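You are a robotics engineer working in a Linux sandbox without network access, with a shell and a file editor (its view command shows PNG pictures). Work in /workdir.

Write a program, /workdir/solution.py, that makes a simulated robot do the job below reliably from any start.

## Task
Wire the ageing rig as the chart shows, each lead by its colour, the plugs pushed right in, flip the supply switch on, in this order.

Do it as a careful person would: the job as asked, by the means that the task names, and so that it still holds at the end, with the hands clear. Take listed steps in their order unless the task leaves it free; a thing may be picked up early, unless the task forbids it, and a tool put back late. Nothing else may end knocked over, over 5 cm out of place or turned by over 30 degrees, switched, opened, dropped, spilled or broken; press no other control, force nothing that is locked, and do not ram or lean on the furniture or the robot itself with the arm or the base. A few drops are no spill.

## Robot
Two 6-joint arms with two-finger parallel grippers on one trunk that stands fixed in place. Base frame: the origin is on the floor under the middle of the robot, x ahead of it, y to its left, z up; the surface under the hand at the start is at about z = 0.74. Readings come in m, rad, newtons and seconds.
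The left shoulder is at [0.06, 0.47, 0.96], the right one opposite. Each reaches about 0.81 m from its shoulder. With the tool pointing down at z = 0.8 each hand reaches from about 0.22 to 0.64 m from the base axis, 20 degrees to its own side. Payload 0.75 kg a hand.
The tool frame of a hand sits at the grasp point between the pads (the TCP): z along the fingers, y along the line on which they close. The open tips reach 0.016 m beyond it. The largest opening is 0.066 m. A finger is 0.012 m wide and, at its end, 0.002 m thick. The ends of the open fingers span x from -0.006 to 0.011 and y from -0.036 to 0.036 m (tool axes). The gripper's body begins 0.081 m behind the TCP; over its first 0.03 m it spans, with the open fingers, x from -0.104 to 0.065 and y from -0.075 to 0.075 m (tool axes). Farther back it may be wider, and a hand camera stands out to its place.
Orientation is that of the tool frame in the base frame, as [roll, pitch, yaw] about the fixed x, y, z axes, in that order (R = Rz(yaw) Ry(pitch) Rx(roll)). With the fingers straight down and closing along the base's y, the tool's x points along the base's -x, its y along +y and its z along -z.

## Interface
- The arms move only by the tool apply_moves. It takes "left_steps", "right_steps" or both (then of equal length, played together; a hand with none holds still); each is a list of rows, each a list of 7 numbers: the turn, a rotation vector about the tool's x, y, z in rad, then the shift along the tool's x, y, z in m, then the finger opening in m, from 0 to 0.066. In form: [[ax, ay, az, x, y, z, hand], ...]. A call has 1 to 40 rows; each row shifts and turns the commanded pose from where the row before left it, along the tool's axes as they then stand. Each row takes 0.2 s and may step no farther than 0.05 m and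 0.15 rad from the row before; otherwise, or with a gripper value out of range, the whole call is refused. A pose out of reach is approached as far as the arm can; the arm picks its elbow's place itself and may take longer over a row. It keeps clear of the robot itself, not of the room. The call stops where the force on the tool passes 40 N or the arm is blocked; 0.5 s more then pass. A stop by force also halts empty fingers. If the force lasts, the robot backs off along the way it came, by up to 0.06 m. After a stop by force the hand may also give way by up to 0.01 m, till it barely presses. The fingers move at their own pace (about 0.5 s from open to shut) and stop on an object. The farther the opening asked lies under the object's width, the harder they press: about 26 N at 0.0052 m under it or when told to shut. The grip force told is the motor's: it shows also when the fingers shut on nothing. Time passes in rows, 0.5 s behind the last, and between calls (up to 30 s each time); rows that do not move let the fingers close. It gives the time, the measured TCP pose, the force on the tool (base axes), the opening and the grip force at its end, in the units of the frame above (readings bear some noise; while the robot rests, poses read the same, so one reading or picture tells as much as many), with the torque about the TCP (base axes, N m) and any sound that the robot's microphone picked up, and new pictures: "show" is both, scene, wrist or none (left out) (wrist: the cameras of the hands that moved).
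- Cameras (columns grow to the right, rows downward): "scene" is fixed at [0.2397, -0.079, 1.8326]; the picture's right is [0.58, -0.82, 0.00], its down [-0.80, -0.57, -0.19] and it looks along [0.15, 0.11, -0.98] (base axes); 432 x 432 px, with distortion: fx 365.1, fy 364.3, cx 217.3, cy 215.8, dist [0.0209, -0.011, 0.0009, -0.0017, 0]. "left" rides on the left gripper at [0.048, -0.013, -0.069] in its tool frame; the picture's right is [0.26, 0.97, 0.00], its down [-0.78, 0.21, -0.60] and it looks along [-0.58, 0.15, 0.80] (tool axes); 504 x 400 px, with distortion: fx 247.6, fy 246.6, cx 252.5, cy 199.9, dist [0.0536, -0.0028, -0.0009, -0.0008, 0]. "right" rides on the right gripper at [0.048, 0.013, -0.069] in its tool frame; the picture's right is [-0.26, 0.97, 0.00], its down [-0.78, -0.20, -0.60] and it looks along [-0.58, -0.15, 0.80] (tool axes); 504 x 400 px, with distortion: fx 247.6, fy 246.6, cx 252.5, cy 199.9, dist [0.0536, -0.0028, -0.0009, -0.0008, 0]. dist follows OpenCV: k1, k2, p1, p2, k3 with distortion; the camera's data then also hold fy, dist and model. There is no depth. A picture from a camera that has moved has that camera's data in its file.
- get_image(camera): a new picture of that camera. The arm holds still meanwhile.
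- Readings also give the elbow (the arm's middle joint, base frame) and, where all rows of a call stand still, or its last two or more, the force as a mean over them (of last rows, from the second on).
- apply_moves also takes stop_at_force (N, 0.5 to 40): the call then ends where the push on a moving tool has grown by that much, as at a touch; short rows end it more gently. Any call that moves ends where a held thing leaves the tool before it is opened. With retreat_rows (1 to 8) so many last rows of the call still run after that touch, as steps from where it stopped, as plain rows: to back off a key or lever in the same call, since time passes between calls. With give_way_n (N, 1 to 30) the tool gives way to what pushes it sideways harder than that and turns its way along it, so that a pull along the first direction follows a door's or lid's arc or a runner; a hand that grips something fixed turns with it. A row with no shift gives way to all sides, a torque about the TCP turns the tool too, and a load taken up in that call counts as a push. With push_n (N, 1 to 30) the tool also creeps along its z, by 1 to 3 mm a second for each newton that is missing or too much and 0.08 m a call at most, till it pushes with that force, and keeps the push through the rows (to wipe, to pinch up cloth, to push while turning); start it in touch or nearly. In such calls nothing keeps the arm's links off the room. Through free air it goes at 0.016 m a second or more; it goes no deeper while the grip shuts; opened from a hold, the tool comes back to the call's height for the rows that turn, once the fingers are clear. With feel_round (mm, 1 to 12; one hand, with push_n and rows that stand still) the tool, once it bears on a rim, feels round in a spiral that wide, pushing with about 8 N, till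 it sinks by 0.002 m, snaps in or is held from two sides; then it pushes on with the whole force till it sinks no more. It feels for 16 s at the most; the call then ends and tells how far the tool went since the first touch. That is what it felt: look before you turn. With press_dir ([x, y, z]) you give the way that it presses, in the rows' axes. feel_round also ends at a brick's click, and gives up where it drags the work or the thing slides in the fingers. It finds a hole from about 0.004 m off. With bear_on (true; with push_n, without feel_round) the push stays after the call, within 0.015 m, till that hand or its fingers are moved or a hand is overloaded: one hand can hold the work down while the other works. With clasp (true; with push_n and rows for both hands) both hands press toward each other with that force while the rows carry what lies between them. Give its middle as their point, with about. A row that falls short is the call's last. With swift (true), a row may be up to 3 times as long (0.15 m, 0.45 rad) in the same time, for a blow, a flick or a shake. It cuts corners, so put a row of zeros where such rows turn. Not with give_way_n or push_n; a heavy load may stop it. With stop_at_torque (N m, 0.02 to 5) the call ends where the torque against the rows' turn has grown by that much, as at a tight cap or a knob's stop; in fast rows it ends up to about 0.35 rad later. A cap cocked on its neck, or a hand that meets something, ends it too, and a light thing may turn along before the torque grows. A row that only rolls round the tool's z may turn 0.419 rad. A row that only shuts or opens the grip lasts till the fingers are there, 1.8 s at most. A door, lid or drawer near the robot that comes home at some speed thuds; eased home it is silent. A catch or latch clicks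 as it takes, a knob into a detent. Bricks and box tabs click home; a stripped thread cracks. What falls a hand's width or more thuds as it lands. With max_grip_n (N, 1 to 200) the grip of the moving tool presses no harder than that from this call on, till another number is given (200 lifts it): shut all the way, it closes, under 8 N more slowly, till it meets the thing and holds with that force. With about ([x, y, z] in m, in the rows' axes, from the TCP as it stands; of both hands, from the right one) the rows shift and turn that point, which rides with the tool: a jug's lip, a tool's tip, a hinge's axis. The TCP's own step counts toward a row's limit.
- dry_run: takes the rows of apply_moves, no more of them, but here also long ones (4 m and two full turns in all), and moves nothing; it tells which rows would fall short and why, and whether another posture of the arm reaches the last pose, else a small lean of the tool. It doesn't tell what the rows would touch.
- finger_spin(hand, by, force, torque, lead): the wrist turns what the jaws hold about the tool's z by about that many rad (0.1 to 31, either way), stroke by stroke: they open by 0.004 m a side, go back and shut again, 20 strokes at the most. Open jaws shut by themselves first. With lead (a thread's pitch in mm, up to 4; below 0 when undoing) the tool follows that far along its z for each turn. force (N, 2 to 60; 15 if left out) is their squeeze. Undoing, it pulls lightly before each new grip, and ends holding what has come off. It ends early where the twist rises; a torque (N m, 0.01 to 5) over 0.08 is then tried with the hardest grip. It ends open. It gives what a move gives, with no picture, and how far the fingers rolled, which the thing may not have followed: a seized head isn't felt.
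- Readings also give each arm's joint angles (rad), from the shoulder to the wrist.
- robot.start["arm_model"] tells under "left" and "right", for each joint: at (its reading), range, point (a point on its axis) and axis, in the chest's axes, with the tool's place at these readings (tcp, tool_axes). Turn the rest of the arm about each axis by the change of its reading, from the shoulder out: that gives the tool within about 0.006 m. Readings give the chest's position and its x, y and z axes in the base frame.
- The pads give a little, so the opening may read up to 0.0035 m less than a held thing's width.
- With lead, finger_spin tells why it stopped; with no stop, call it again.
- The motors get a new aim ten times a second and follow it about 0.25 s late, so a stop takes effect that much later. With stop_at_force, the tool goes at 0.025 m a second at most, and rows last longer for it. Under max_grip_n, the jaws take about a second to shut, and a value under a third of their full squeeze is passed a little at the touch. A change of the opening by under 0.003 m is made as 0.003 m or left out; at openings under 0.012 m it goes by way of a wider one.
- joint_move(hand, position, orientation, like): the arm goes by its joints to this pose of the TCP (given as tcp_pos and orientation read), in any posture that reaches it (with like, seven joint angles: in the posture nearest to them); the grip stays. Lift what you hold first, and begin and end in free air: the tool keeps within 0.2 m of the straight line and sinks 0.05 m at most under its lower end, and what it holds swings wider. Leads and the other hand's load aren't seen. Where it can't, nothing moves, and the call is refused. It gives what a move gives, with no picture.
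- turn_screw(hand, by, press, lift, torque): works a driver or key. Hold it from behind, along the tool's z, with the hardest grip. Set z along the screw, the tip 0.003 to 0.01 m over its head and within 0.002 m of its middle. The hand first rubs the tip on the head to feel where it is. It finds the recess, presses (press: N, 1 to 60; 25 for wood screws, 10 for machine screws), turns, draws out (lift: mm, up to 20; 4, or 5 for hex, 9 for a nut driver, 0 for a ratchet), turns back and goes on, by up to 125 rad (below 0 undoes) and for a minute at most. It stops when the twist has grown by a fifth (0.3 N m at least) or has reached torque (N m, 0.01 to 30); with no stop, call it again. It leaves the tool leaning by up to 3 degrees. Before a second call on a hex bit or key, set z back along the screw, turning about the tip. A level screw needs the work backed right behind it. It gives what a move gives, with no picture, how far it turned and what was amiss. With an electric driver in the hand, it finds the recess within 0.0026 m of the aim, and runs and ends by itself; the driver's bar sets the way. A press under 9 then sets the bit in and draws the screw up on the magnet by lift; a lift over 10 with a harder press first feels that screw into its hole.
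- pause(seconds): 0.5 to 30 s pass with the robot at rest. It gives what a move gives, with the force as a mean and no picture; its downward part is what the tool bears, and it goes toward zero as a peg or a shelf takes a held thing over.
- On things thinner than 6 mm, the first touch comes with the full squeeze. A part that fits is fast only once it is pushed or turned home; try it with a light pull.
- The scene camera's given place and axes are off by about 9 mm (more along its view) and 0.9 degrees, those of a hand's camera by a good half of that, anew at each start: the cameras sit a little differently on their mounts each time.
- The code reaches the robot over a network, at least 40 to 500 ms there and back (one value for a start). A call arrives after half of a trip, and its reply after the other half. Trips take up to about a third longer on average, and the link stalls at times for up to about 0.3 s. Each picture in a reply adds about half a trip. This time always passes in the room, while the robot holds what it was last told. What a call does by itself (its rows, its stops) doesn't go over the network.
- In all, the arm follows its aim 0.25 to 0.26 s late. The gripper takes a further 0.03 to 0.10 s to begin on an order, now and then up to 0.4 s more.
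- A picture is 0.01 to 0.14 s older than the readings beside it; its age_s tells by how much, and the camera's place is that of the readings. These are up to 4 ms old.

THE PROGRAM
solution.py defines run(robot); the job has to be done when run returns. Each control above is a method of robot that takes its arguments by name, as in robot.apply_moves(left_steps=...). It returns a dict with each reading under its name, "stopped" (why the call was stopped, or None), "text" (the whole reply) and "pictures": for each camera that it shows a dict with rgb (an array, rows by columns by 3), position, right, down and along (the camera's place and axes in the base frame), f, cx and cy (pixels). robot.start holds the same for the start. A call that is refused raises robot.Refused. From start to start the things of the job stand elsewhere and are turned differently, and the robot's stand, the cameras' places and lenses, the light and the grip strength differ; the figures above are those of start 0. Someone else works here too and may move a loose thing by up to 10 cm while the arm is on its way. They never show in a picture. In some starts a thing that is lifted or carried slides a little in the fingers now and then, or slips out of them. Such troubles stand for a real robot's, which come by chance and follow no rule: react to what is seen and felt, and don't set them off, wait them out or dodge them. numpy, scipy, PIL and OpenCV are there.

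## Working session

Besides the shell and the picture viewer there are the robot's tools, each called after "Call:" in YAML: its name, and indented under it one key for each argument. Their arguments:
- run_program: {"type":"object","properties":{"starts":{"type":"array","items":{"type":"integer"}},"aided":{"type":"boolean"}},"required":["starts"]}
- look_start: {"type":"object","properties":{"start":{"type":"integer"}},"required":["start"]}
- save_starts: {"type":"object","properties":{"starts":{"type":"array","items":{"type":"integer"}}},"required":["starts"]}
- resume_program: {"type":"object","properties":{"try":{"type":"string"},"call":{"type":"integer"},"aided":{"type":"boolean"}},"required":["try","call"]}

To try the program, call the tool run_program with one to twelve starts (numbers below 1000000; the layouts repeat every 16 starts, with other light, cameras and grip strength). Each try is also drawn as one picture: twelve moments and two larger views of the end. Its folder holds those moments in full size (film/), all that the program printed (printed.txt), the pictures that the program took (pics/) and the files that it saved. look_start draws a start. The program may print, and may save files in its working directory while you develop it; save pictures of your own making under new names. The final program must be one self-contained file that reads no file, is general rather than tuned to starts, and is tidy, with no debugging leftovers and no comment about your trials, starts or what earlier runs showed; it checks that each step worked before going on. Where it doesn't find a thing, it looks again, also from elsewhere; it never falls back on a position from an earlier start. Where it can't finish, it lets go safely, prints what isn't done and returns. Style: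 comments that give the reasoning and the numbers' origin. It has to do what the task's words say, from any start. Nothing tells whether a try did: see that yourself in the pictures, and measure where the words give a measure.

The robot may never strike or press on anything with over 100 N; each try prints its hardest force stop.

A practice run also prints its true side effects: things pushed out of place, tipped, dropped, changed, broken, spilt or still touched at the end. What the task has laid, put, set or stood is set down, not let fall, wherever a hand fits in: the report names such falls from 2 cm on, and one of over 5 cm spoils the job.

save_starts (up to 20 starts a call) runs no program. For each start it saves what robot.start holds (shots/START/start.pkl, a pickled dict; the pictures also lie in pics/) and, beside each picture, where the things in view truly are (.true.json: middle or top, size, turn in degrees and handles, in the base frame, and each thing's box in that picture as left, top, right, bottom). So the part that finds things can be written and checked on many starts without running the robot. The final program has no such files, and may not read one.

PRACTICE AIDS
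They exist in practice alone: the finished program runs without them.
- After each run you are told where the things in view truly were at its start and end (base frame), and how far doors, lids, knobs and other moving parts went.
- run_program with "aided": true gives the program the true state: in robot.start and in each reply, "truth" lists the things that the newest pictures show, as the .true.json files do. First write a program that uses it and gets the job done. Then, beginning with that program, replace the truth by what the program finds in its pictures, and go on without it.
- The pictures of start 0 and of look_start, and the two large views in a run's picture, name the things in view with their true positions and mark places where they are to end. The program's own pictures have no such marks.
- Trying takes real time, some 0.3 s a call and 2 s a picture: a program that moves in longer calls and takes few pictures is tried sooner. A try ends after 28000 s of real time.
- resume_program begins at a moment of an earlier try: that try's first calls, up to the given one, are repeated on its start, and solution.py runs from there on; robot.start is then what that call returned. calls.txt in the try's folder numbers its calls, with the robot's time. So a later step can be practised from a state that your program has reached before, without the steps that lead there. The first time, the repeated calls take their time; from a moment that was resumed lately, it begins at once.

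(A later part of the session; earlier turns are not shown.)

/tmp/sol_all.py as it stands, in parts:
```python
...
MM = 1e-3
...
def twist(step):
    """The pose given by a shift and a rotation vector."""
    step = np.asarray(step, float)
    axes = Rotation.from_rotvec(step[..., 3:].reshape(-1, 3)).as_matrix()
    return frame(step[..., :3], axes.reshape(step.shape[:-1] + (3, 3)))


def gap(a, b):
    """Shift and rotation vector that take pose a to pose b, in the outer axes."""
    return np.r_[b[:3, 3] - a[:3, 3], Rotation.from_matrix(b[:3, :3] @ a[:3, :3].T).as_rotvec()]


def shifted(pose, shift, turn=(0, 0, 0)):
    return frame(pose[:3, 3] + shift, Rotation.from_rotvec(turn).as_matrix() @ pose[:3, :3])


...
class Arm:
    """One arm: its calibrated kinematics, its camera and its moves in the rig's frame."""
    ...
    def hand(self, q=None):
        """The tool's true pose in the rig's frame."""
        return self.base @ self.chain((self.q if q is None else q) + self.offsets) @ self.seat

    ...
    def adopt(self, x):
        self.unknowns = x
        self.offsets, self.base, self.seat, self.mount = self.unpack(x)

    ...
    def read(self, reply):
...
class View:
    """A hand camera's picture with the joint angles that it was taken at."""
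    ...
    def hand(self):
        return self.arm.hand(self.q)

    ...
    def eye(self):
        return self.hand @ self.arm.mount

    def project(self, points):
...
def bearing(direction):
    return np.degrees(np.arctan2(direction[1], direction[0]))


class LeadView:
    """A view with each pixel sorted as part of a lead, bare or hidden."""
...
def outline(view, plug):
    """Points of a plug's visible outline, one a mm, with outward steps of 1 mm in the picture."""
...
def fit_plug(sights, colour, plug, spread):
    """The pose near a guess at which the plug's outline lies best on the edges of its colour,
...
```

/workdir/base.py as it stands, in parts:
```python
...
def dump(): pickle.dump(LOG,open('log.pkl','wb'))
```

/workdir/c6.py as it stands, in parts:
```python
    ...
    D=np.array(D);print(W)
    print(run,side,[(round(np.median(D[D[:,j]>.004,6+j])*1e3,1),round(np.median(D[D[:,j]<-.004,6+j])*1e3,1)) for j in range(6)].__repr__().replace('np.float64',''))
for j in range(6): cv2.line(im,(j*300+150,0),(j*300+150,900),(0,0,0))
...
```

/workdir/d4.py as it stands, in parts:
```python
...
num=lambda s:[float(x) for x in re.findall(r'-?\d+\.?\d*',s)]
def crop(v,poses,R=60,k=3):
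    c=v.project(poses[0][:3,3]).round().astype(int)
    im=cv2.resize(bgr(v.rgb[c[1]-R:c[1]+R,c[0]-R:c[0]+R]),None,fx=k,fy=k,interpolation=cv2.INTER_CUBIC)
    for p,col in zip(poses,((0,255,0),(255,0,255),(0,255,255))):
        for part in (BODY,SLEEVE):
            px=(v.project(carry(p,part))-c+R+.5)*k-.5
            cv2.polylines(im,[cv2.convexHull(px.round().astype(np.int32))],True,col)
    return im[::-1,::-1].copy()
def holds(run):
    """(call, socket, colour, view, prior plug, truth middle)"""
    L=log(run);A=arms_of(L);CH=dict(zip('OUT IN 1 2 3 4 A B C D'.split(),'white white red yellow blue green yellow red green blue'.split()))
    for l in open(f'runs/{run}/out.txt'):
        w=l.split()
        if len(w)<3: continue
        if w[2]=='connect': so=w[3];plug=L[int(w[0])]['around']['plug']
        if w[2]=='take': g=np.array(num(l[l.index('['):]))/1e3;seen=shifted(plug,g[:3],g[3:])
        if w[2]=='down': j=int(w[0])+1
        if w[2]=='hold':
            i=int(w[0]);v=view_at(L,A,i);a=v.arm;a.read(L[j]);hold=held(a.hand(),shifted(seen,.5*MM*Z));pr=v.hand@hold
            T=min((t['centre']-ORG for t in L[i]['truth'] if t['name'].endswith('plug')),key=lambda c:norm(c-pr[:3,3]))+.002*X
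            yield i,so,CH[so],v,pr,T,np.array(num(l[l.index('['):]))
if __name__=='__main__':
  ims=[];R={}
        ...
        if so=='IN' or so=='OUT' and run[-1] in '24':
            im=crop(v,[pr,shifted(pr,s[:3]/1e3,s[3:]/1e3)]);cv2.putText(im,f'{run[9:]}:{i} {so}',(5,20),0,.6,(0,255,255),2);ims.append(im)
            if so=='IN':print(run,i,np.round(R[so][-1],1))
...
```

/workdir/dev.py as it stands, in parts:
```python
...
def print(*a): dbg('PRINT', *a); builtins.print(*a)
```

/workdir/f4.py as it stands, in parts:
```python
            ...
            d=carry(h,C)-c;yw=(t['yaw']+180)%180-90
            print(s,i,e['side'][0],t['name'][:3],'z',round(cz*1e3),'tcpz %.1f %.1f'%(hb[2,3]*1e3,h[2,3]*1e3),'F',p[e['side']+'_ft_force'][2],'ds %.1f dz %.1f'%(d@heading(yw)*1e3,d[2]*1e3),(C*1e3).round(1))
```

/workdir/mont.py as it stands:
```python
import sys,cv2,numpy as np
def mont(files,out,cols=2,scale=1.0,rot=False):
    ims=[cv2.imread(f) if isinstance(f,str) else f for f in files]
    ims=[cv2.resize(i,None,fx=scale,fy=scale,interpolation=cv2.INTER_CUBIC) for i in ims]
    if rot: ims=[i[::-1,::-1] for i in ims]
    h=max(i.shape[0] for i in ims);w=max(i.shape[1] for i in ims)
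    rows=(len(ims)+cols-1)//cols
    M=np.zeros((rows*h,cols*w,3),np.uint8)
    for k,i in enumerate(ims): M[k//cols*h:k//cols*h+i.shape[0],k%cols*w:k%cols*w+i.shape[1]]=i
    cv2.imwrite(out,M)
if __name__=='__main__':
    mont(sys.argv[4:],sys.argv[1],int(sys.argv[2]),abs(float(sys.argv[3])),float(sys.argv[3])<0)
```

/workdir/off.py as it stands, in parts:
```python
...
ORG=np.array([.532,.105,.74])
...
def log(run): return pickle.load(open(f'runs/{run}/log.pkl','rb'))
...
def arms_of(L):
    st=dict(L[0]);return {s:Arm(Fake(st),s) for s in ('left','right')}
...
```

View /workdir/v/a.png

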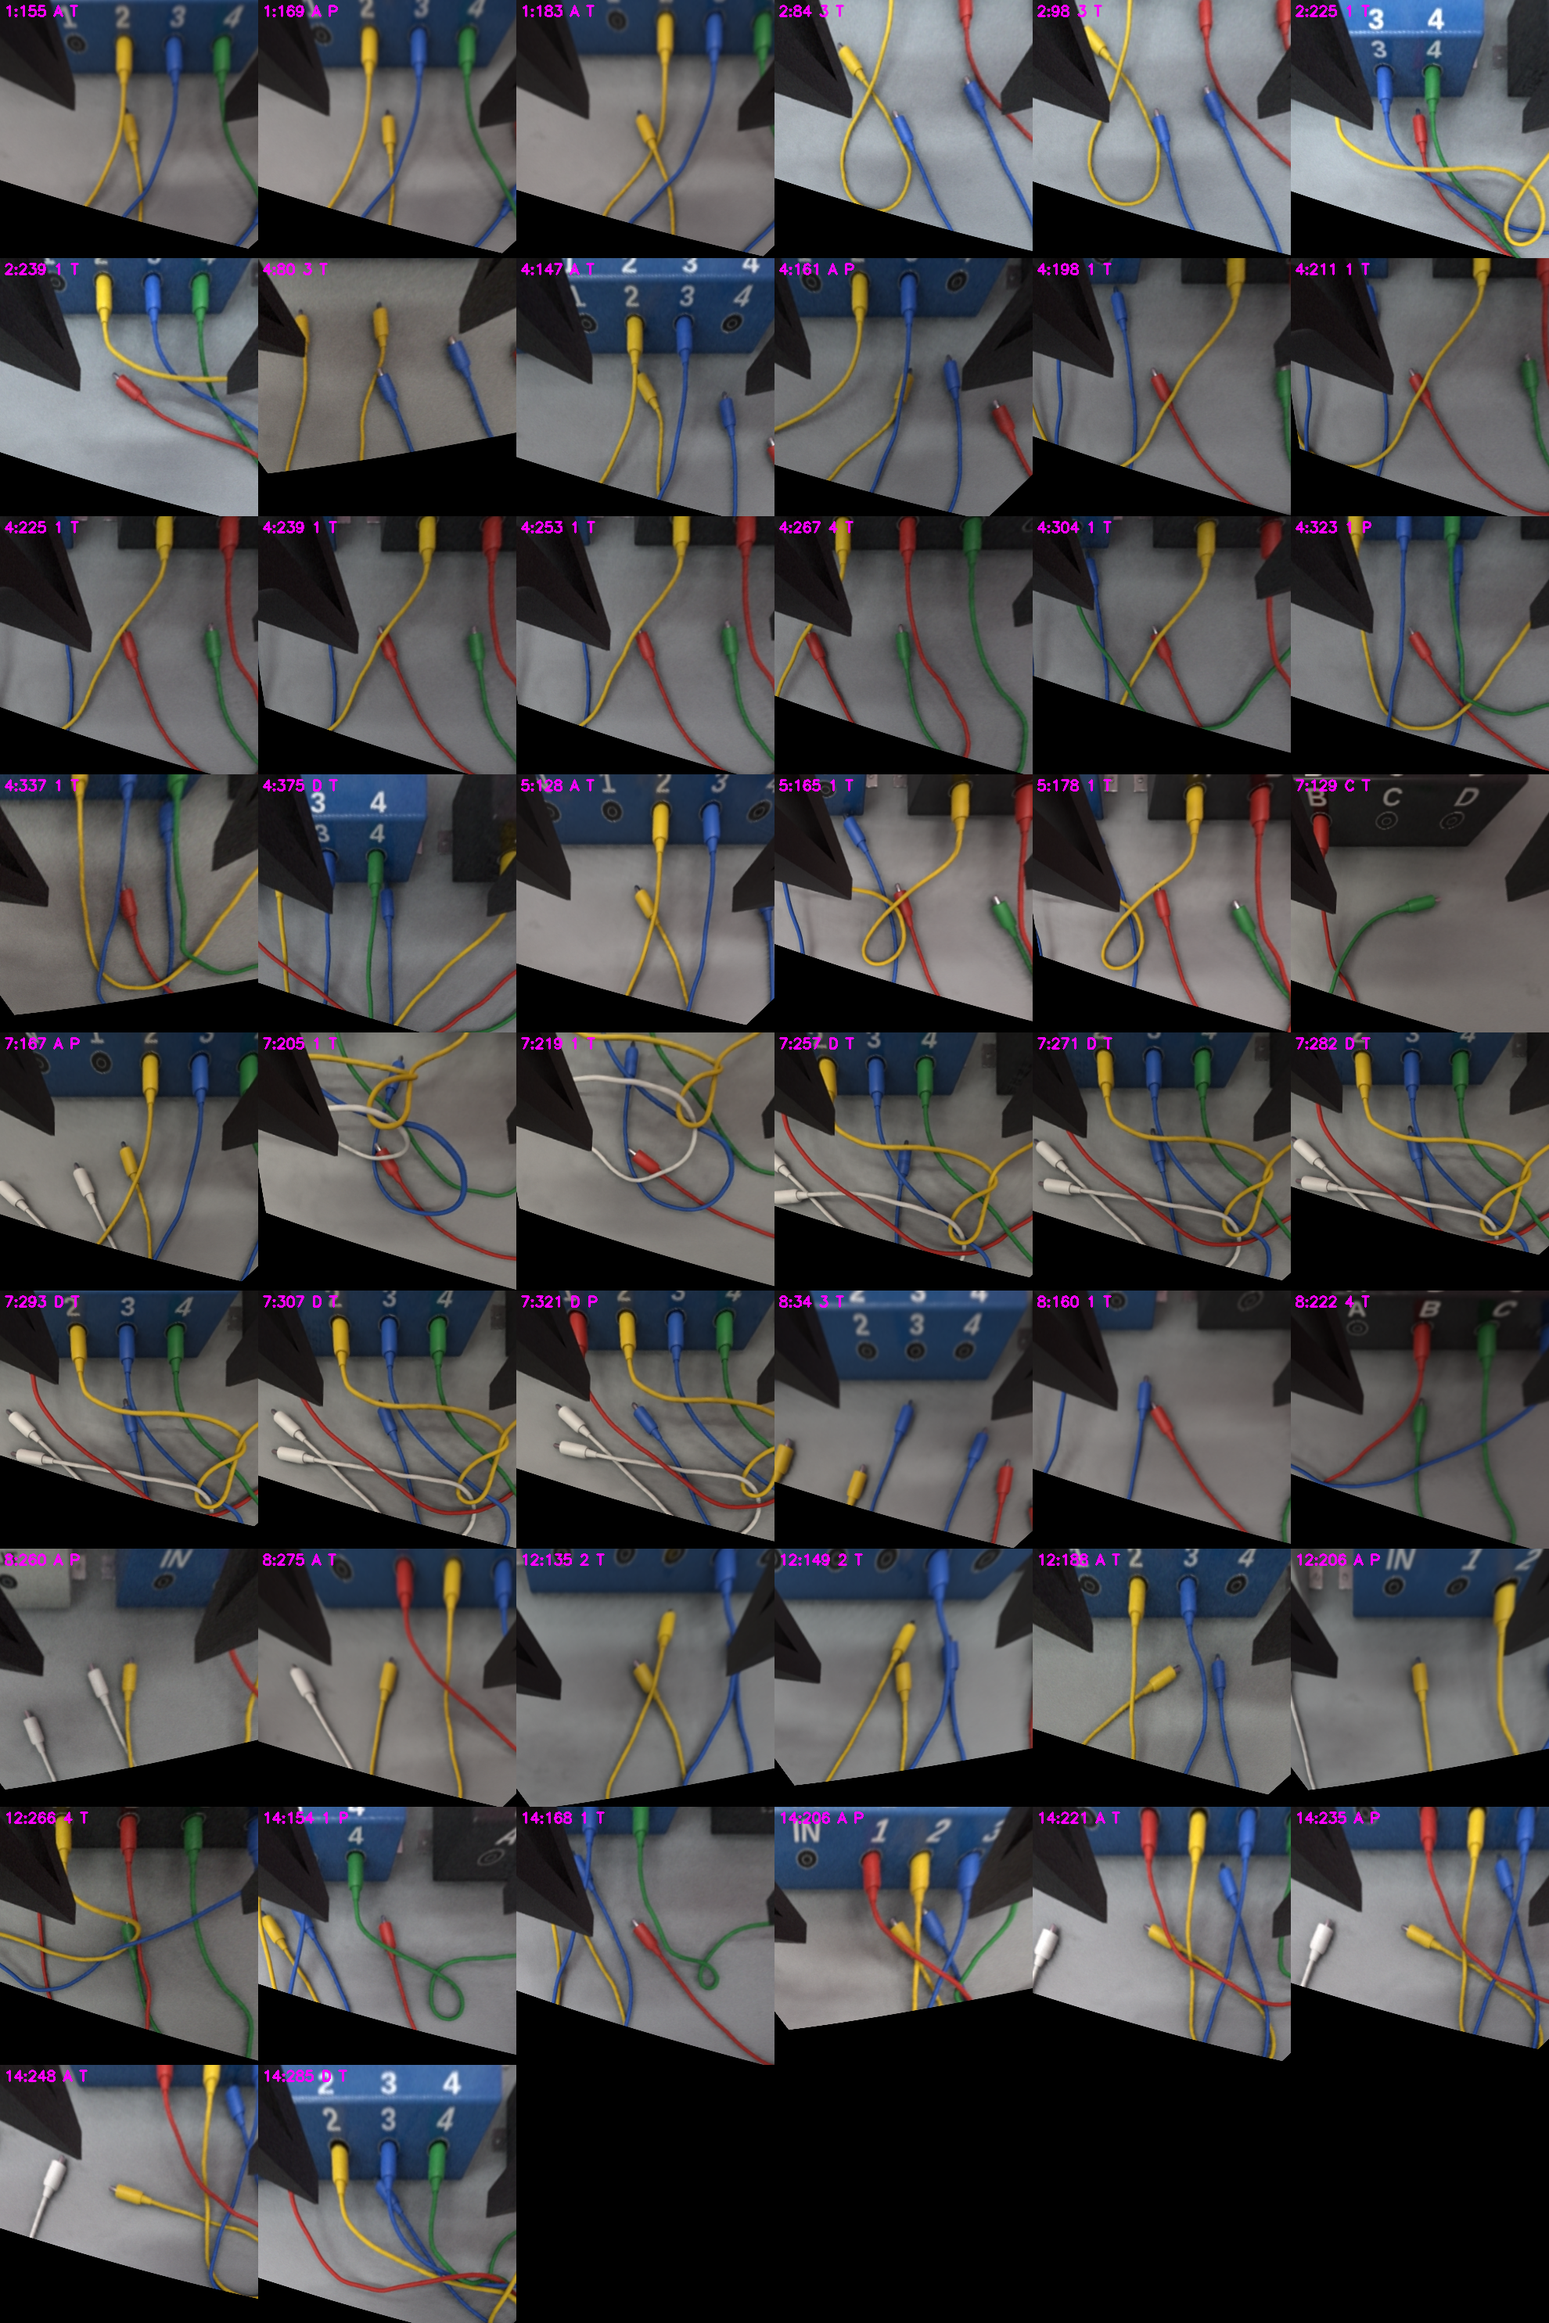

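```bash
cd /workdir && rm v/a.png; sed -i 's/s\[3:\]\/1e3/s[3:6]\/1e3/' d4.py && python3 d4.py 009_start{1,2,4,5,8,12,14}
```

```text
009_start1 327 [ 0.2 -0.7  0.1  1.3  0.9  2.2 30.2]
009_start2 321 [ 0.1 -0.2  0.5  1.7  0.1  2.9 33.3]
009_start4 449 [-0.5  0.2 -0.1  1.2  0.2  2.4 35. ]
009_start5 315 [-1.3 -0.5 -2.1  3.4  0.   4.6  5.9]
009_start5 346 [-1.4 -0.1 -0.5  3.6  0.   1.6 79.2]
009_start8 325 [-2.7 -0.   0.2  2.5  0.5  1.2 19.5]
009_start12 360 [-1.4  0.1 -0.1  1.5  0.3  1.3 31.9]
009_start12 389 [-1.8  0.2 -0.6  2.1  0.2  1.8 30.9]
009_start12 420 [-1.3  0.   0.2  2.2  0.3  1.5 24.6]
009_start14 358 [ 1.8  0.2  1.2 -0.1  0.2  1.1 63.7]
2 truth-prior, fit-truth, pitch [ 0.2 -0.1  0.  -0.3  0.4  0.6  5.3] [ 0.6  0.4  0.7  0.6  0.3  0.6 16.4]
3 truth-prior, fit-truth, pitch [-0.6 -0.7  0.3  0.4  0.3  0.3 -0.5] [0.3 0.4 1.1 0.2 0.5 0.6 2.6]
C truth-prior, fit-truth, pitch [-0.2 -0.4  0.4  0.   0.4  0.6 -8.4] [1.1 0.2 0.4 0.7 0.2 0.3 5.2]
B truth-prior, fit-truth, pitch [-0.9 -0.2 -0.6  0.5  0.1  0.9 -9.9] [0.7 0.2 1.8 0.6 0.2 0.2 5.4]
4 truth-prior, fit-truth, pitch [-0.8 -0.6  0.2  0.8  0.4  0.3  2.5] [0.5 0.4 0.5 0.4 0.4 0.4 4.9]
A truth-prior, fit-truth, pitch [-0.7 -0.4 -0.3  0.7  0.4  0.9 -4.6] [0.8 0.3 0.5 0.6 0.4 0.4 5.7]
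1 truth-prior, fit-truth, pitch [ 0.   0.2 -0.6  0.3  0.   0.3  0.8] [ 0.4  0.4  0.8  0.5  0.3  0.5 10.2]
D truth-prior, fit-truth, pitch [-0.8 -0.3  0.1  0.4  0.6  0.8 -8.9] [ 0.9  0.2  0.5  0.9  0.3  0.5 16.5]
OUT truth-prior, fit-truth, pitch [-1.   0.   0.1  1.7  0.4  0.8 45.2] [0.8 0.3 0.5 0.8 0.3 0.5 4. ]
IN truth-prior, fit-truth, pitch [-1.3 -0.   0.   1.9  0.2  1.7 31.4] [ 1.2  0.3  0.8  1.   0.2  1.  20.1]
```

View /workdir/v/a.png

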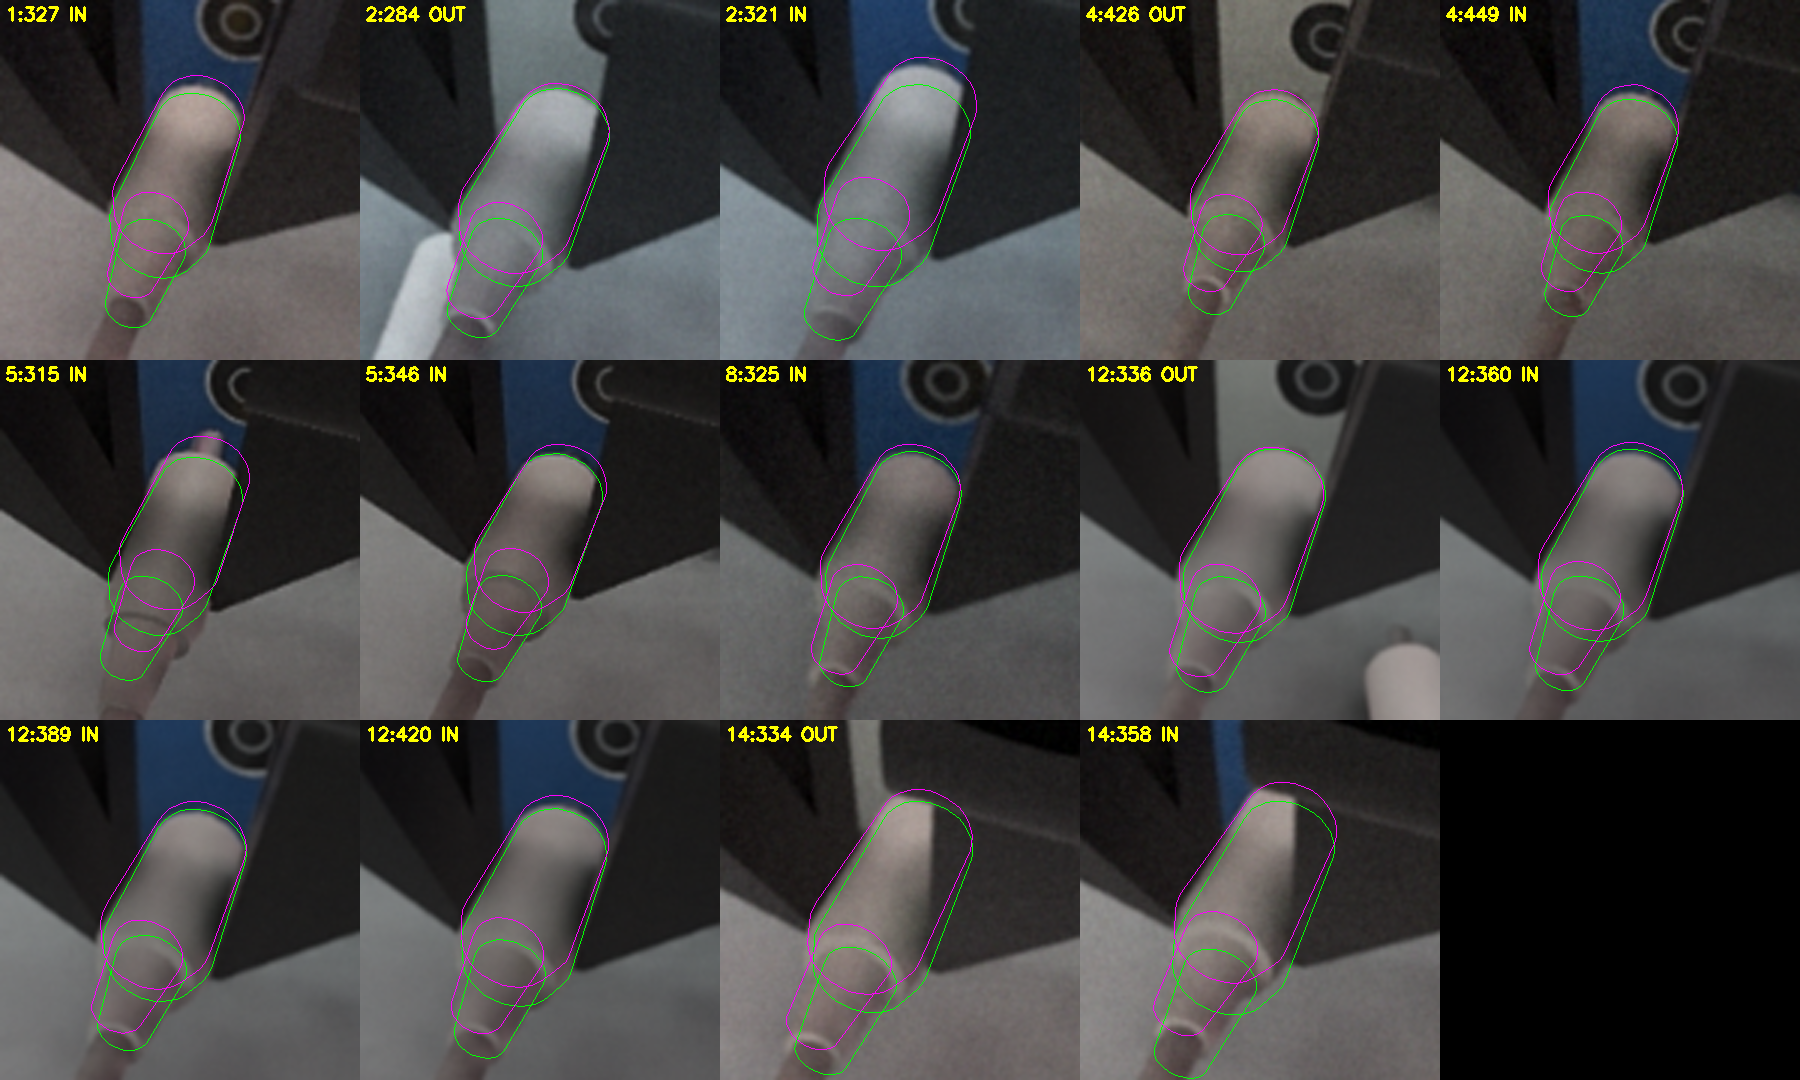

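```bash
cd /workdir && cat > d5.py <<'E'
from d4 import *
rows=[];ims=[]
for run in sys.argv[1:]:
    lines=open(f'runs/{run}/out.txt').read().splitlines()
    for i,so,col,v,pr,T,s in holds(run):
        k=next(k for k,l in enumerate(lines) if l.startswith(f'{i} ') and ' hold ' in l)
        P=[];snap=False
        for l in lines[k+1:]:
            if '!!' in l: snap|='snap' in l
            elif ' push ' in l: P.append((float(l.split()[3]),num(l[l.index('['):])))
            else: break
        e=(pr[:3,3]-T)*1e3+s[:3]
        if not P: print(run,i,so,'nopush',e.round(1),s[:6]);ims.append(crop(v,[pr,shifted(pr,s[:3]/1e3,s[3:6]/1e3)]));continue
        rows.append((e[2],f"{run[9:]}:{i} {so} {v.arm.side[0]} err {e.round(1)} sl {s[[0,2,4]]} F{P[-1][0]:.0f} {'ok' if snap else 'NO'} first {P[0][1][:3]} last {P[-1][1][:3]} f{P[-1][1][6:]}",snap,P[-1][0]))
        if col!='white' and (not snap or abs(s[2])>2): ims.append(crop(v,[pr,shifted(pr,s[:3]/1e3,s[3:6]/1e3)]));cv2.putText(ims[-1],f'{run[9:]}:{i} {so}',(5,20),0,.6,(0,255,255),2)
for r in sorted(rows):
    if not r[2] or r[3]>19: print(r[1])
R=np.array([(r[0],r[3]) for r in rows if r[2]]);print(len(R),[(f,(R[:,1]==f).sum(),R[R[:,1]==f,0].mean().round(2),R[R[:,1]==f,0].min().round(1),R[R[:,1]==f,0].max().round(1)) for f in sorted(set(R[:,1]))])
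mont(ims,'v/a.png',6,.8)
E
python3 d5.py 009_start{1,2,4,5,7,8,12,14} | sed 's/np.float64//g;s/np.int64//g'
```

```text
8:57 3 r err [ 0.4  0.3 -0.6] sl [ 0.5  2.2 -2.9] F22 ok first [-9.1, 0.6, -0.2] last [0.0, 0.5, 2.6] f[-24.8, -8.0, -1.2]
12:43 3 r err [ 0.4  0.3 -0.1] sl [ 0.   1.  -0.5] F22 ok first [-8.7, -1.9, 0.1] last [0.9, 1.2, 0.8] f[-35.1, -16.6, 1.7]
2:187 4 r err [1.2 0.4 0.3] sl [0.4 0.7 4.1] F22 ok first [-8.9, -0.2, 0.3] last [1.2, -1.4, 0.9] f[-23.1, -5.6, -2.2]
1:206 A r err [ 1.2 -0.1  0.5] sl [-0.4  1.  10.8] F22 NO first [-8.5, -3.0, 0.4] last [-5.1, -2.2, -0.2] f[-30.7, -6.5, 4.9]
4:397 D r err [-1.3  0.8  0.6] sl [ -0.3   1.7 -50.1] F22 NO first [-9.5, 0.7, -0.3] last [-4.0, 0.2, 0.2] f[-29.5, -3.3, 1.8]
14:358 IN l err [-0.1  0.2  1.1] sl [ 1.7  2.3 63.7] F22 NO first [-9.3, -0.1, 0.5] last [-0.2, -0.3, 0.2] f[-26.7, 4.7, 4.8]
5:200 1 r err [-0.7  0.   1.2] sl [ -0.7   0.1 -24. ] F22 NO first [-9.6, -1.7, -1.7] last [-3.5, 0.7, -0.1] f[-1.2, -0.6, 0.7]
8:325 IN l err [2.5 0.5 1.2] sl [-0.2  1.4 19.5] F22 NO first [-8.7, 3.2, -0.1] last [-1.3, 2.9, -1.0] f[-28.8, 7.0, 2.6]
12:360 IN l err [1.5 0.3 1.3] sl [ 0.1  1.2 31.9] F23 NO first [-8.3, 4.1, 0.3] last [-6.8, 1.8, -0.5] f[5.9, -6.8, -0.8]
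5:346 IN l err [3.6 0.  1.6] sl [ 2.2  1.1 79.2] F22 ok first [-6.7, 2.8, 1.1] last [3.7, 0.8, 0.5] f[-23.5, 0.9, 2.6]
12:389 IN l err [2.1 0.2 1.8] sl [ 0.3  1.2 30.9] F22 NO first [-7.8, 4.2, -0.0] last [-6.9, 3.0, -0.8] f[-27.0, 5.1, 3.0]
12:116 2 l err [-1.2  1.1  2.2] sl [ -0.7   0.9 -33.3] F22 NO first [-9.4, -0.6, -0.2] last [-6.0, -0.7, -2.0] f[-15.8, -1.9, -0.1]
4:449 IN l err [1.2 0.2 2.4] sl [ 0.7  2.3 35. ] F23 NO first [-8.0, 1.0, 0.8] last [-2.7, -0.7, 0.8] f[0.8, -2.1, 2.1]
2:321 IN l err [1.7 0.1 2.9] sl [ 1.8  3.4 33.3] F22 NO first [-7.8, 2.2, 1.0] last [-3.7, -0.2, 0.6] f[-3.4, 2.6, 3.1]
5:315 IN l err [3.4 0.  4.6] sl [2.1 2.5 5.9] F22 NO first [-6.1, 2.6, -0.3] last [-1.1, 0.4, -2.1] f[-20.0, -2.4, 1.0]
72 [((15.0), (20), (0.77), (0.0), (1.8)), ((19.0), (48), (0.66), (-0.3), (2.2)), ((22.0), (4), (0.3), (-0.6), (1.6))]
```

View /workdir/v/a.png

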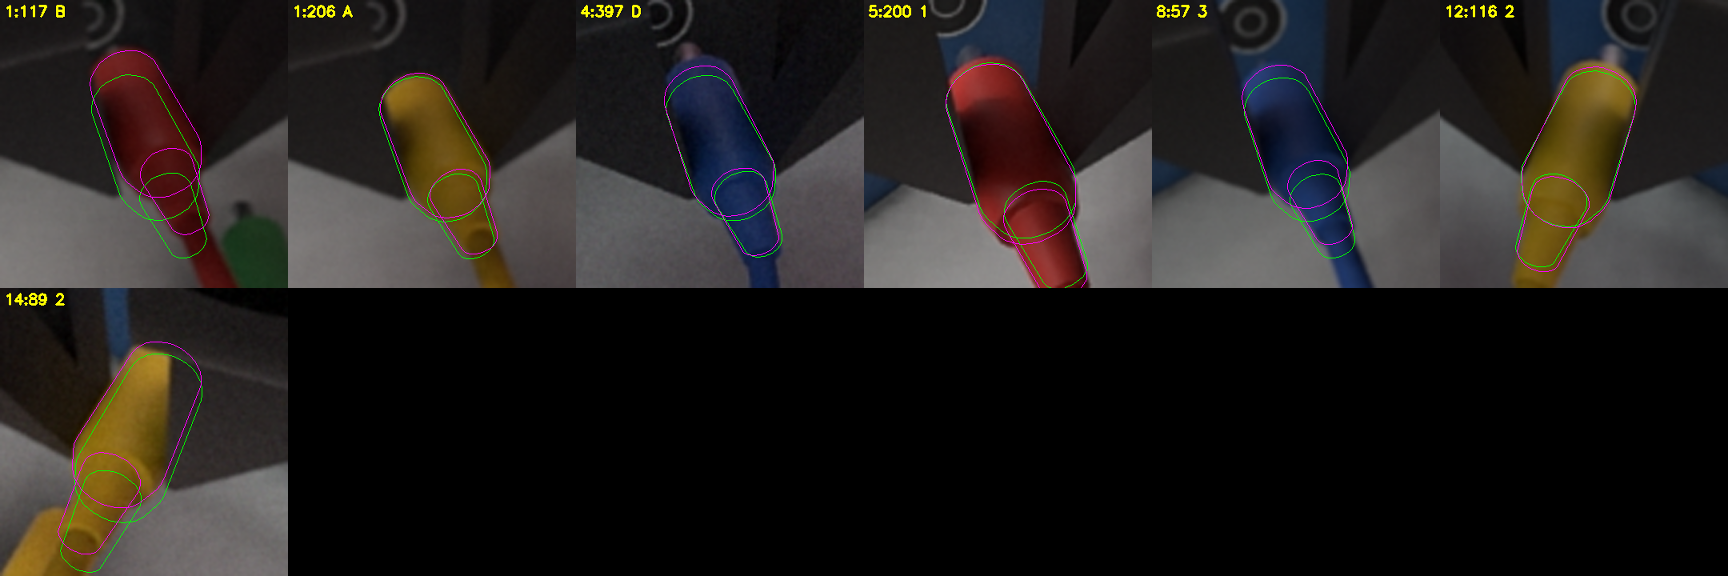

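```bash
cd /workdir && cat > d6.py <<'E'
from off import *
run=sys.argv[1];L=log(run);A=arms_of(L)
for i in range(int(sys.argv[2]),int(sys.argv[3])+1):
    e=L[i];a=A[e['side']];c=e['cal'][a.side];a.origin=c[0];a.adopt(c[1]);a.read(e)
    h=a.hand()
    print(i,e['side'][0],e['tag'][:12],(h[:3,3]*1e3).round(1),a.q.round(3),a.force,a.opening, (e['stopped'] or '')[:10])
E
python3 d6.py 009_start12 360 366;python3 d6.py 009_start1 206 212
```

```text
360 l insert<conne [-61.1  -0.1  52. ] [ 0.837  0.737  1.419 -0.423  0.761  1.066] [-8.9  8.4  1.4] 0.0114 
361 l go<insert [-37.4  -0.2  46.6] [ 0.809  0.789  1.342 -0.434  0.761  1.043] [-9.7  9.5  3.3] 0.0114 
362 l go<insert [-32.2  -1.2  45.7] [ 0.807  0.803  1.323 -0.448  0.762  1.048] [-8.6  9.6  4. ] 0.0114 
363 l go<insert [-29.8   0.8  45.9] [ 0.799  0.803  1.321 -0.438  0.76   1.032] [-8.6  8.8  3.5] 0.0114 
364 l push<insert [-26.3   4.1  46.3] [ 0.79   0.803  1.319 -0.435  0.759  1.028] [-5.9  6.   2.8] 0.0114 
365 l push<insert [-25.4   3.1  46.2] [ 0.79   0.811  1.303 -0.431  0.775  1.027] [-17.2  12.2   4.9] 0.0114 
366 l push<insert [-25.3   2.9  46.1] [ 0.791  0.813  1.297 -0.43   0.781  1.022] [-25.2  15.    4.8] 0.0114 
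206 r insert<conne [ -62.5 -295.8   52. ] [ 0.692  0.576  1.737 -0.455  0.584  1.004] [-5.8 -5.9  4. ] 0.0115 
207 r go<insert [ -37.9 -296.2   45.8] [ 0.659  0.634  1.65  -0.439  0.595  0.958] [-7.9 -7.8  2.5] 0.0115 
208 r go<insert [ -30.1 -295.7   48. ] [ 0.65   0.645  1.62  -0.427  0.607  0.933] [-6.  -4.2  2.9] 0.0115 
209 r go<insert [ -28.6 -294.6   46.9] [ 0.649  0.65   1.617 -0.428  0.599  0.934] [-4.4 -2.9  2.6] 0.0115 
210 r push<insert [ -25.4 -299.    47.2] [ 0.639  0.65   1.615 -0.427  0.6    0.926] [-10.6  -6.9   2.1] 0.0115 
211 r push<insert [ -25.  -297.5   46.4] [ 0.64   0.656  1.603 -0.415  0.61   0.916] [-19.3  -9.4   4.9] 0.0115 
212 r push<insert [ -24.9 -297.3   46.2] [ 0.64   0.658  1.6   -0.412  0.613  0.916] [-16.3  -3.8   5.6] 0.0115 
```

```bash
cd /workdir && cat > d7.py <<'E'
from d4 import *
D=[]
for run in sys.argv[2:]:
    for i,so,col,v,pr,T,s in holds(run):
        d=dict(vars(v));d['arm']={k:x for k,x in vars(v.arm).items() if k not in('robot','reply')};d['rgb']=v.rgb.astype(np.uint8)
        D.append(dict(name=f'{run[9:]}:{i} {so}',col=col,v=d,pr=pr,T=T,so=so))
pickle.dump(D,open(sys.argv[1],'wb'))
E
python3 d7.py hold9.pkl 009_start{1,2,4,5,7,8,12,14}
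python3 -c "
from off import *
L=log('009_start12')
for i in (116,43): print([t for t in L[i]['truth'] if t['name'].endswith('plug') and t['centre'][2]>.77 and t['centre'][0]<.5])"
cat > d8.py <<'E'
from d4 import *
import off
def mk(d):
    v=View.__new__(View);v.__dict__.update(d);a=Arm.__new__(Arm);a.__dict__.update(d['arm']);v.arm=a;v.rgb=v.rgb.astype(np.float32);return v
def ev(D,fit,show=lambda d,g:False):
    R=[];ims=[]
    for d in D:
        v=mk(d['v']);p,k=fit(LeadView(v),d['col'],d['pr']);g=gap(d['pr'],p)
        R.append([d['col']=='white',*(p[:3,3]-d['T'])*1e3,np.degrees(g[4]),k])
        if show(d,g):
            ims.append(crop(v,[d['pr'],p],70,2));cv2.putText(ims[-1],f"{d['name']} {R[-1][4]:.0f} {k:.2f}",(5,20),0,.6,(0,255,255),2);cv2.putText(ims[-1],"%.1f %.1f"%(R[-1][1],R[-1][3]),(5,45),0,.6,(0,255,255),2)
    R=np.array(R)
    for w in (0,1):
        r=R[R[:,0]==w,1:]
        if len(r): print('med',np.median(r,0).round(2),'mad',(1.48*np.median(abs(r-np.median(r,0)),0)).round(2),'sd',r.std(0).round(2))
    if ims: mont(ims,'v/a.png',7,1)
    return R
if __name__=='__main__':
    D=[d for d in pickle.load(open('hold9.pkl','rb')) if d['col']!='white']
    R=ev(D,lambda S,c,p:off.fit_plug([S],c,p,(1.5,.4,2,0,8,1)),lambda d,g:abs(g[4])>.05)
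    print(np.sort(R[:,4]).round(0))
E
time python3 d8.py
```

```text
[{'name': 'yellow plug', 'centre': [0.473, 0.009, 0.778], 'size': [0.013, 0.013, 0.046], 'yaw': -86.0, 'tilt': 106, 'foot_top_z': [0.765, 0.791]}]
[{'name': 'blue plug', 'centre': [0.471, -0.03, 0.783], 'size': [0.013, 0.013, 0.046], 'yaw': -90.0, 'tilt': 91, 'foot_top_z': [0.776, 0.79]}]
med [ 0.5   0.29  0.68 -0.56  0.63] mad [0.68 0.41 0.39 1.33 0.05] sd [0.63 0.41 0.44 2.39 0.04]
[-11. -11.  -6.  -3.  -3.  -3.  -3.  -3.  -2.  -2.  -2.  -2.  -1.  -1.  -1.  -1.  -1.  -1.  -1.  -1.  -1.  -1.  -1.  -1.  -1.  -1.  -1.  -1.  -1.  -1.  -1.  -1.  -1.
  -0.  -0.  -0.  -0.  -0.  -0.  -0.  -0.  -0.   0.   0.   0.   0.   0.   0.   0.   0.   0.   1.   1.   1.   1.   1.   1.   1.   1.   1.   2.   2.   2.   2.   3.   5.]
real	0m4.695s
user	0m4.577s
sys	0m0.320s
```

```bash
cd /workdir && python3 - <<'E'
import re
s=open('d4.py').read()
s=s.replace("""            T=min((t['centre']-ORG for t in L[i]['truth'] if t['name'].endswith('plug')),key=lambda c:norm(c-pr[:3,3]))+.002*X
""","""            t=min((t for t in L[i]['truth'] if t['name'].endswith('plug')),key=lambda t:norm(t['centre']-ORG-pr[:3,3]));T=t['centre']-ORG+.002*X;v.tilt=90-t['tilt'];v.yaw=t['yaw']+90
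""")
open('d4.py','w').write(s)
s=open('d8.py').read()
s=s.replace("np.degrees(g[4]),k])","np.degrees(-np.arcsin(p[2,0]))-v.tilt,k,v.tilt,(p[2,3]+.02*p[2,0]-d['T'][2]+.022*np.sin(np.radians(v.tilt)))*1e3,bearing(p[:3,0])-v.yaw])")
s=s.replace("print(np.sort(R[:,4]).round(0))","print([(d['name'],r[6],round(r[4]),round(r[7],1)) for d,r in zip(D,R.tolist()) if abs(r[6])>2 or abs(r[4])>3])")
open('d8.py','w').write(s)
E
python3 d7.py hold9.pkl 009_start{1,2,4,5,7,8,12,14}; python3 d8.py; python3 -c "
import pickle
print([(d['name'],d['v']['tilt'],d['v']['yaw']) for d in pickle.load(open('hold9.pkl','rb')) if d['col']=='white'])"
```

```text
med [ 0.5   0.29  0.68 -0.28  0.63  0.    0.73 -0.11] mad [0.68 0.41 0.39 1.34 0.05 1.48 0.75 0.45] sd [ 0.63  0.41  0.44  1.55  0.04  2.89  0.71 30.72]
[('1:206 A', 3.0, -1, 1.2), ('2:187 4', -2.0, 3, -0.8), ('4:397 D', -14.0, 4, -1.3), ('5:200 1', -8.0, 2, -0.2), ('7:152 C', 5.0, -2, 1.5), ('12:116 2', -16.0, 5, -0.8), ('14:89 2', 0.0, 5, -1.2)]
[('1:302 OUT', 0, 0.0), ('1:327 IN', -1, 0.0), ('2:284 OUT', 0, 1.0), ('2:321 IN', -6, 2.0), ('4:426 OUT', 1, 0.0), ('4:449 IN', -1, 1.0), ('5:291 OUT', 0, 0.0), ('5:315 IN', -17, 5.0), ('5:346 IN', 0, 0.0), ('8:325 IN', 0, 0.0), ('8:353 OUT', 1, 0.0), ('12:336 OUT', 0, -1.0), ('12:360 IN', 0, 0.0), ('12:389 IN', 1, 0.0), ('12:420 IN', 0, 0.0), ('14:334 OUT', 0, 0.0), ('14:358 IN', 0, 0.0)]
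```

```bash
cd /workdir && cat > d9.py <<'E'
from d8 import *
def amount(S,colour,mode):
    if colour!='white': return S.amount(colour)
    if mode[0]=='log': return S.amount(colour)
    return (S.brightness*np.clip(1-mode[1]*abs(S.tints),0,1)*mode[2]).astype(np.float32)
def fit(sights, colour, plug, spread, end=.8, rounds=10, keep=.2, mode=('log',), ab=0, N=300,g=1):
    spread = np.r_[MM * np.array(spread[:3]), np.radians(spread[3:])]
    amounts = [amount(sight,colour,mode) for sight in sights]
    random, middle, scatter = np.random.default_rng(0), np.zeros(6), np.eye(6)
    for reach in np.geomspace(2.5, end, rounds):
        tries = middle + random.normal(size=(N, 6)) @ np.linalg.cholesky(scatter).T
        poses, contrasts = plug @ twist(tries * spread), [np.zeros((N, 1))]
        for sight, am in zip(sights, amounts):
            points, steps = outline(sight.view, plug @ twist(middle * spread))
            if len(points):
                pixels = sight.view.project(points @ poses[:, :3, :3].mT + poses[:, None, :3, 3])
                inner, outer = (cv2.remap(am, (pixels + way * reach * steps).astype(np.float32), None, cv2.INTER_LINEAR, borderMode=cv2.BORDER_REPLICATE) for way in (-1, 1))
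                c=np.tanh(g*(inner - outer))
                contrasts.append(np.maximum(c,-ab*c) if ab and colour=='white' else c)
        contrasts = np.hstack(contrasts)
        best = np.argsort((tries ** 2).sum(axis=1) / 2 - contrasts.sum(axis=1))[:25]
        middle, scatter = tries[best].mean(axis=0), np.cov(tries[best].T) + keep * scatter
    return plug @ twist(middle * spread), contrasts[best].mean()
if __name__=='__main__':
  A=pickle.load(open('hold9.pkl','rb'))
  def t(w,sp=(1.5,.4,2,0,8,1),**k):
    D=[d for d in A if (d['col']=='white')==w];print(sp,k)
    R=ev(D,lambda S,c,p:fit([S],c,p,sp,**k))
    print('   ',[(d['name'],r[6],round(r[4]),round(r[7],1)) for d,r in zip(D,R.tolist()) if abs(r[6])>5 or abs(r[4])>5])
  t(0,end=.45);t(0,end=.45,rounds=16,keep=.4);t(0,end=.8,rounds=16,keep=.4)
  for ab in (0,1e-6,1):
    for m in (('lin',1,2),('lin',1,4)): t(1,end=.45,rounds=16,keep=.4,mode=m,ab=ab)
E
python3 d9.py
```

```text
(1.5, 0.4, 2, 0, 8, 1) {'end': 0.45}
med [ 0.57  0.3   0.69 -0.66  0.47  0.    0.86 -0.1 ] mad [0.66 0.38 0.41 1.52 0.07 1.48 0.9  0.44] sd [ 0.61  0.41  0.47  1.49  0.06  2.89  0.76 30.74]
    [('4:397 D', -14.0, 3, -1.1), ('5:200 1', -8.0, 1, 0.3), ('12:116 2', -16.0, 4, -0.5), ('14:89 2', 0.0, 5, -1.1)]
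(1.5, 0.4, 2, 0, 8, 1) {'end': 0.45, 'rounds': 16, 'keep': 0.4}
med [ 0.61  0.31  0.67 -0.78  0.47  0.    0.9  -0.08] mad [0.57 0.39 0.46 1.46 0.08 1.48 0.94 0.45] sd [ 0.61  0.41  0.5   1.48  0.06  2.89  0.8  30.75]
    [('4:397 D', -14.0, 3, -0.9), ('5:200 1', -8.0, 1, 0.4), ('12:116 2', -16.0, 4, -0.5)]
(1.5, 0.4, 2, 0, 8, 1) {'end': 0.8, 'rounds': 16, 'keep': 0.4}
med [ 0.47  0.31  0.71 -0.37  0.63  0.    0.73 -0.12] mad [0.65 0.41 0.38 1.31 0.05 1.48 0.84 0.49] sd [ 0.62  0.41  0.45  1.49  0.04  2.89  0.73 30.72]
    [('4:397 D', -14.0, 3, -1.2), ('5:200 1', -8.0, 2, 0.1), ('12:116 2', -16.0, 4, -0.6), ('14:89 2', 0.0, 5, -1.0)]
(1.5, 0.4, 2, 0, 8, 1) {'end': 0.45, 'rounds': 16, 'keep': 0.4, 'mode': ('lin', 1, 2), 'ab': 0}
med [ 1.88  0.09  0.92  7.68  0.31  0.   -1.81 -0.05] mad [1.26 0.25 0.56 3.37 0.09 0.   1.32 1.08] sd [0.97 0.28 1.03 6.3  0.07 4.21 1.43 1.21]
    [('1:302 OUT', 0.0, 10, -1.7), ('2:284 OUT', 0.0, 10, -2.3), ('2:321 IN', -6.0, 6, -0.9), ('4:426 OUT', 1.0, 5, -1.1), ('4:449 IN', -1.0, 5, -0.4), ('5:291 OUT', 0.0, 10, -2.9), ('5:315 IN', -17.0, 32, -6.5), ('5:346 IN', 0.0, 11, -2.3), ('8:325 IN', 0.0, 8, -1.8), ('12:336 OUT', 0.0, 7, -2.1), ('12:360 IN', 0.0, 8, -2.0), ('14:334 OUT', 0.0, 9, -1.8), ('14:358 IN', 0.0, 11, -2.8)]
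(1.5, 0.4, 2, 0, 8, 1) {'end': 0.45, 'rounds': 16, 'keep': 0.4, 'mode': ('lin', 1, 4), 'ab': 0}
med [ 1.93  0.1   1.18  9.82  0.46  0.   -2.24 -0.35] mad [0.89 0.12 0.53 2.99 0.07 0.   0.97 1.77] sd [0.95 0.26 0.95 6.21 0.06 4.21 1.46 1.32]
    [('1:302 OUT', 0.0, 12, -2.2), ('2:284 OUT', 0.0, 11, -2.5), ('2:321 IN', -6.0, 12, -2.3), ('4:426 OUT', 1.0, 10, -2.2), ('4:449 IN', -1.0, 6, -0.7), ('5:291 OUT', 0.0, 12, -3.3), ('5:315 IN', -17.0, 32, -6.8), ('5:346 IN', 0.0, 12, -2.5), ('8:325 IN', 0.0, 10, -2.2), ('12:336 OUT', 0.0, 10, -2.8), ('12:360 IN', 0.0, 8, -2.2), ('14:334 OUT', 0.0, 14, -3.1), ('14:358 IN', 0.0, 11, -2.9)]
(1.5, 0.4, 2, 0, 8, 1) {'end': 0.45, 'rounds': 16, 'keep': 0.4, 'mode': ('lin', 1, 2), 'ab': 1e-06}
med [ 1.43  0.15  0.93  4.88  0.35  0.   -0.74  0.07] mad [0.81 0.25 0.48 0.86 0.09 0.   0.51 0.64] sd [0.7  0.26 0.48 1.92 0.07 4.21 0.6  1.02]
    [('2:321 IN', -6.0, 5, -0.4), ('4:426 OUT', 1.0, 5, -1.1), ('4:449 IN', -1.0, 5, -0.4), ('5:291 OUT', 0.0, 5, -1.5), ('5:315 IN', -17.0, 12, -2.6), ('5:346 IN', 0.0, 6, -0.9), ('14:334 OUT', 0.0, 5, -0.7), ('14:358 IN', 0.0, 7, -1.8)]
(1.5, 0.4, 2, 0, 8, 1) {'end': 0.45, 'rounds': 16, 'keep': 0.4, 'mode': ('lin', 1, 4), 'ab': 1e-06}
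med [ 1.78  0.06  1.03  7.08  0.47  0.   -1.64 -0.07] mad [0.89 0.14 0.72 3.47 0.06 0.   1.02 0.84] sd [0.94 0.28 0.53 2.83 0.05 4.21 0.82 1.07]
    [('1:302 OUT', 0.0, 10, -1.6), ('1:327 IN', -1.0, 5, -0.6), ('2:321 IN', -6.0, 10, -2.0), ('4:426 OUT', 1.0, 5, -1.0), ('4:449 IN', -1.0, 6, -0.7), ('5:291 OUT', 0.0, 7, -1.9), ('5:315 IN', -17.0, 14, -3.1), ('5:346 IN', 0.0, 11, -2.4), ('8:325 IN', 0.0, 9, -1.9), ('12:336 OUT', 0.0, 6, -2.0), ('12:360 IN', 0.0, 8, -1.9), ('14:334 OUT', 0.0, 8, -1.3), ('14:358 IN', 0.0, 10, -2.7)]
(1.5, 0.4, 2, 0, 8, 1) {'end': 0.45, 'rounds': 16, 'keep': 0.4, 'mode': ('lin', 1, 2), 'ab': 1}
med [ 0.29  0.19  0.67 -1.55  0.41  0.    1.34 -0.17] mad [0.67 0.32 0.53 1.42 0.07 0.   0.39 0.56] sd [0.87 0.26 0.52 3.31 0.07 4.21 1.   1.04]
    [('2:321 IN', -6.0, -2, 1.7), ('5:315 IN', -17.0, 11, -2.2)]
(1.5, 0.4, 2, 0, 8, 1) {'end': 0.45, 'rounds': 16, 'keep': 0.4, 'mode': ('lin', 1, 4), 'ab': 1}
med [ 0.35  0.2   0.49 -1.77  0.59  0.    1.24 -0.19] mad [0.55 0.25 0.5  1.5  0.08 0.   0.37 0.54] sd [0.58 0.28 0.49 1.94 0.07 4.21 0.62 1.26]
    [('2:321 IN', -6.0, -1, 1.2), ('5:315 IN', -17.0, -1, 1.3)]
```

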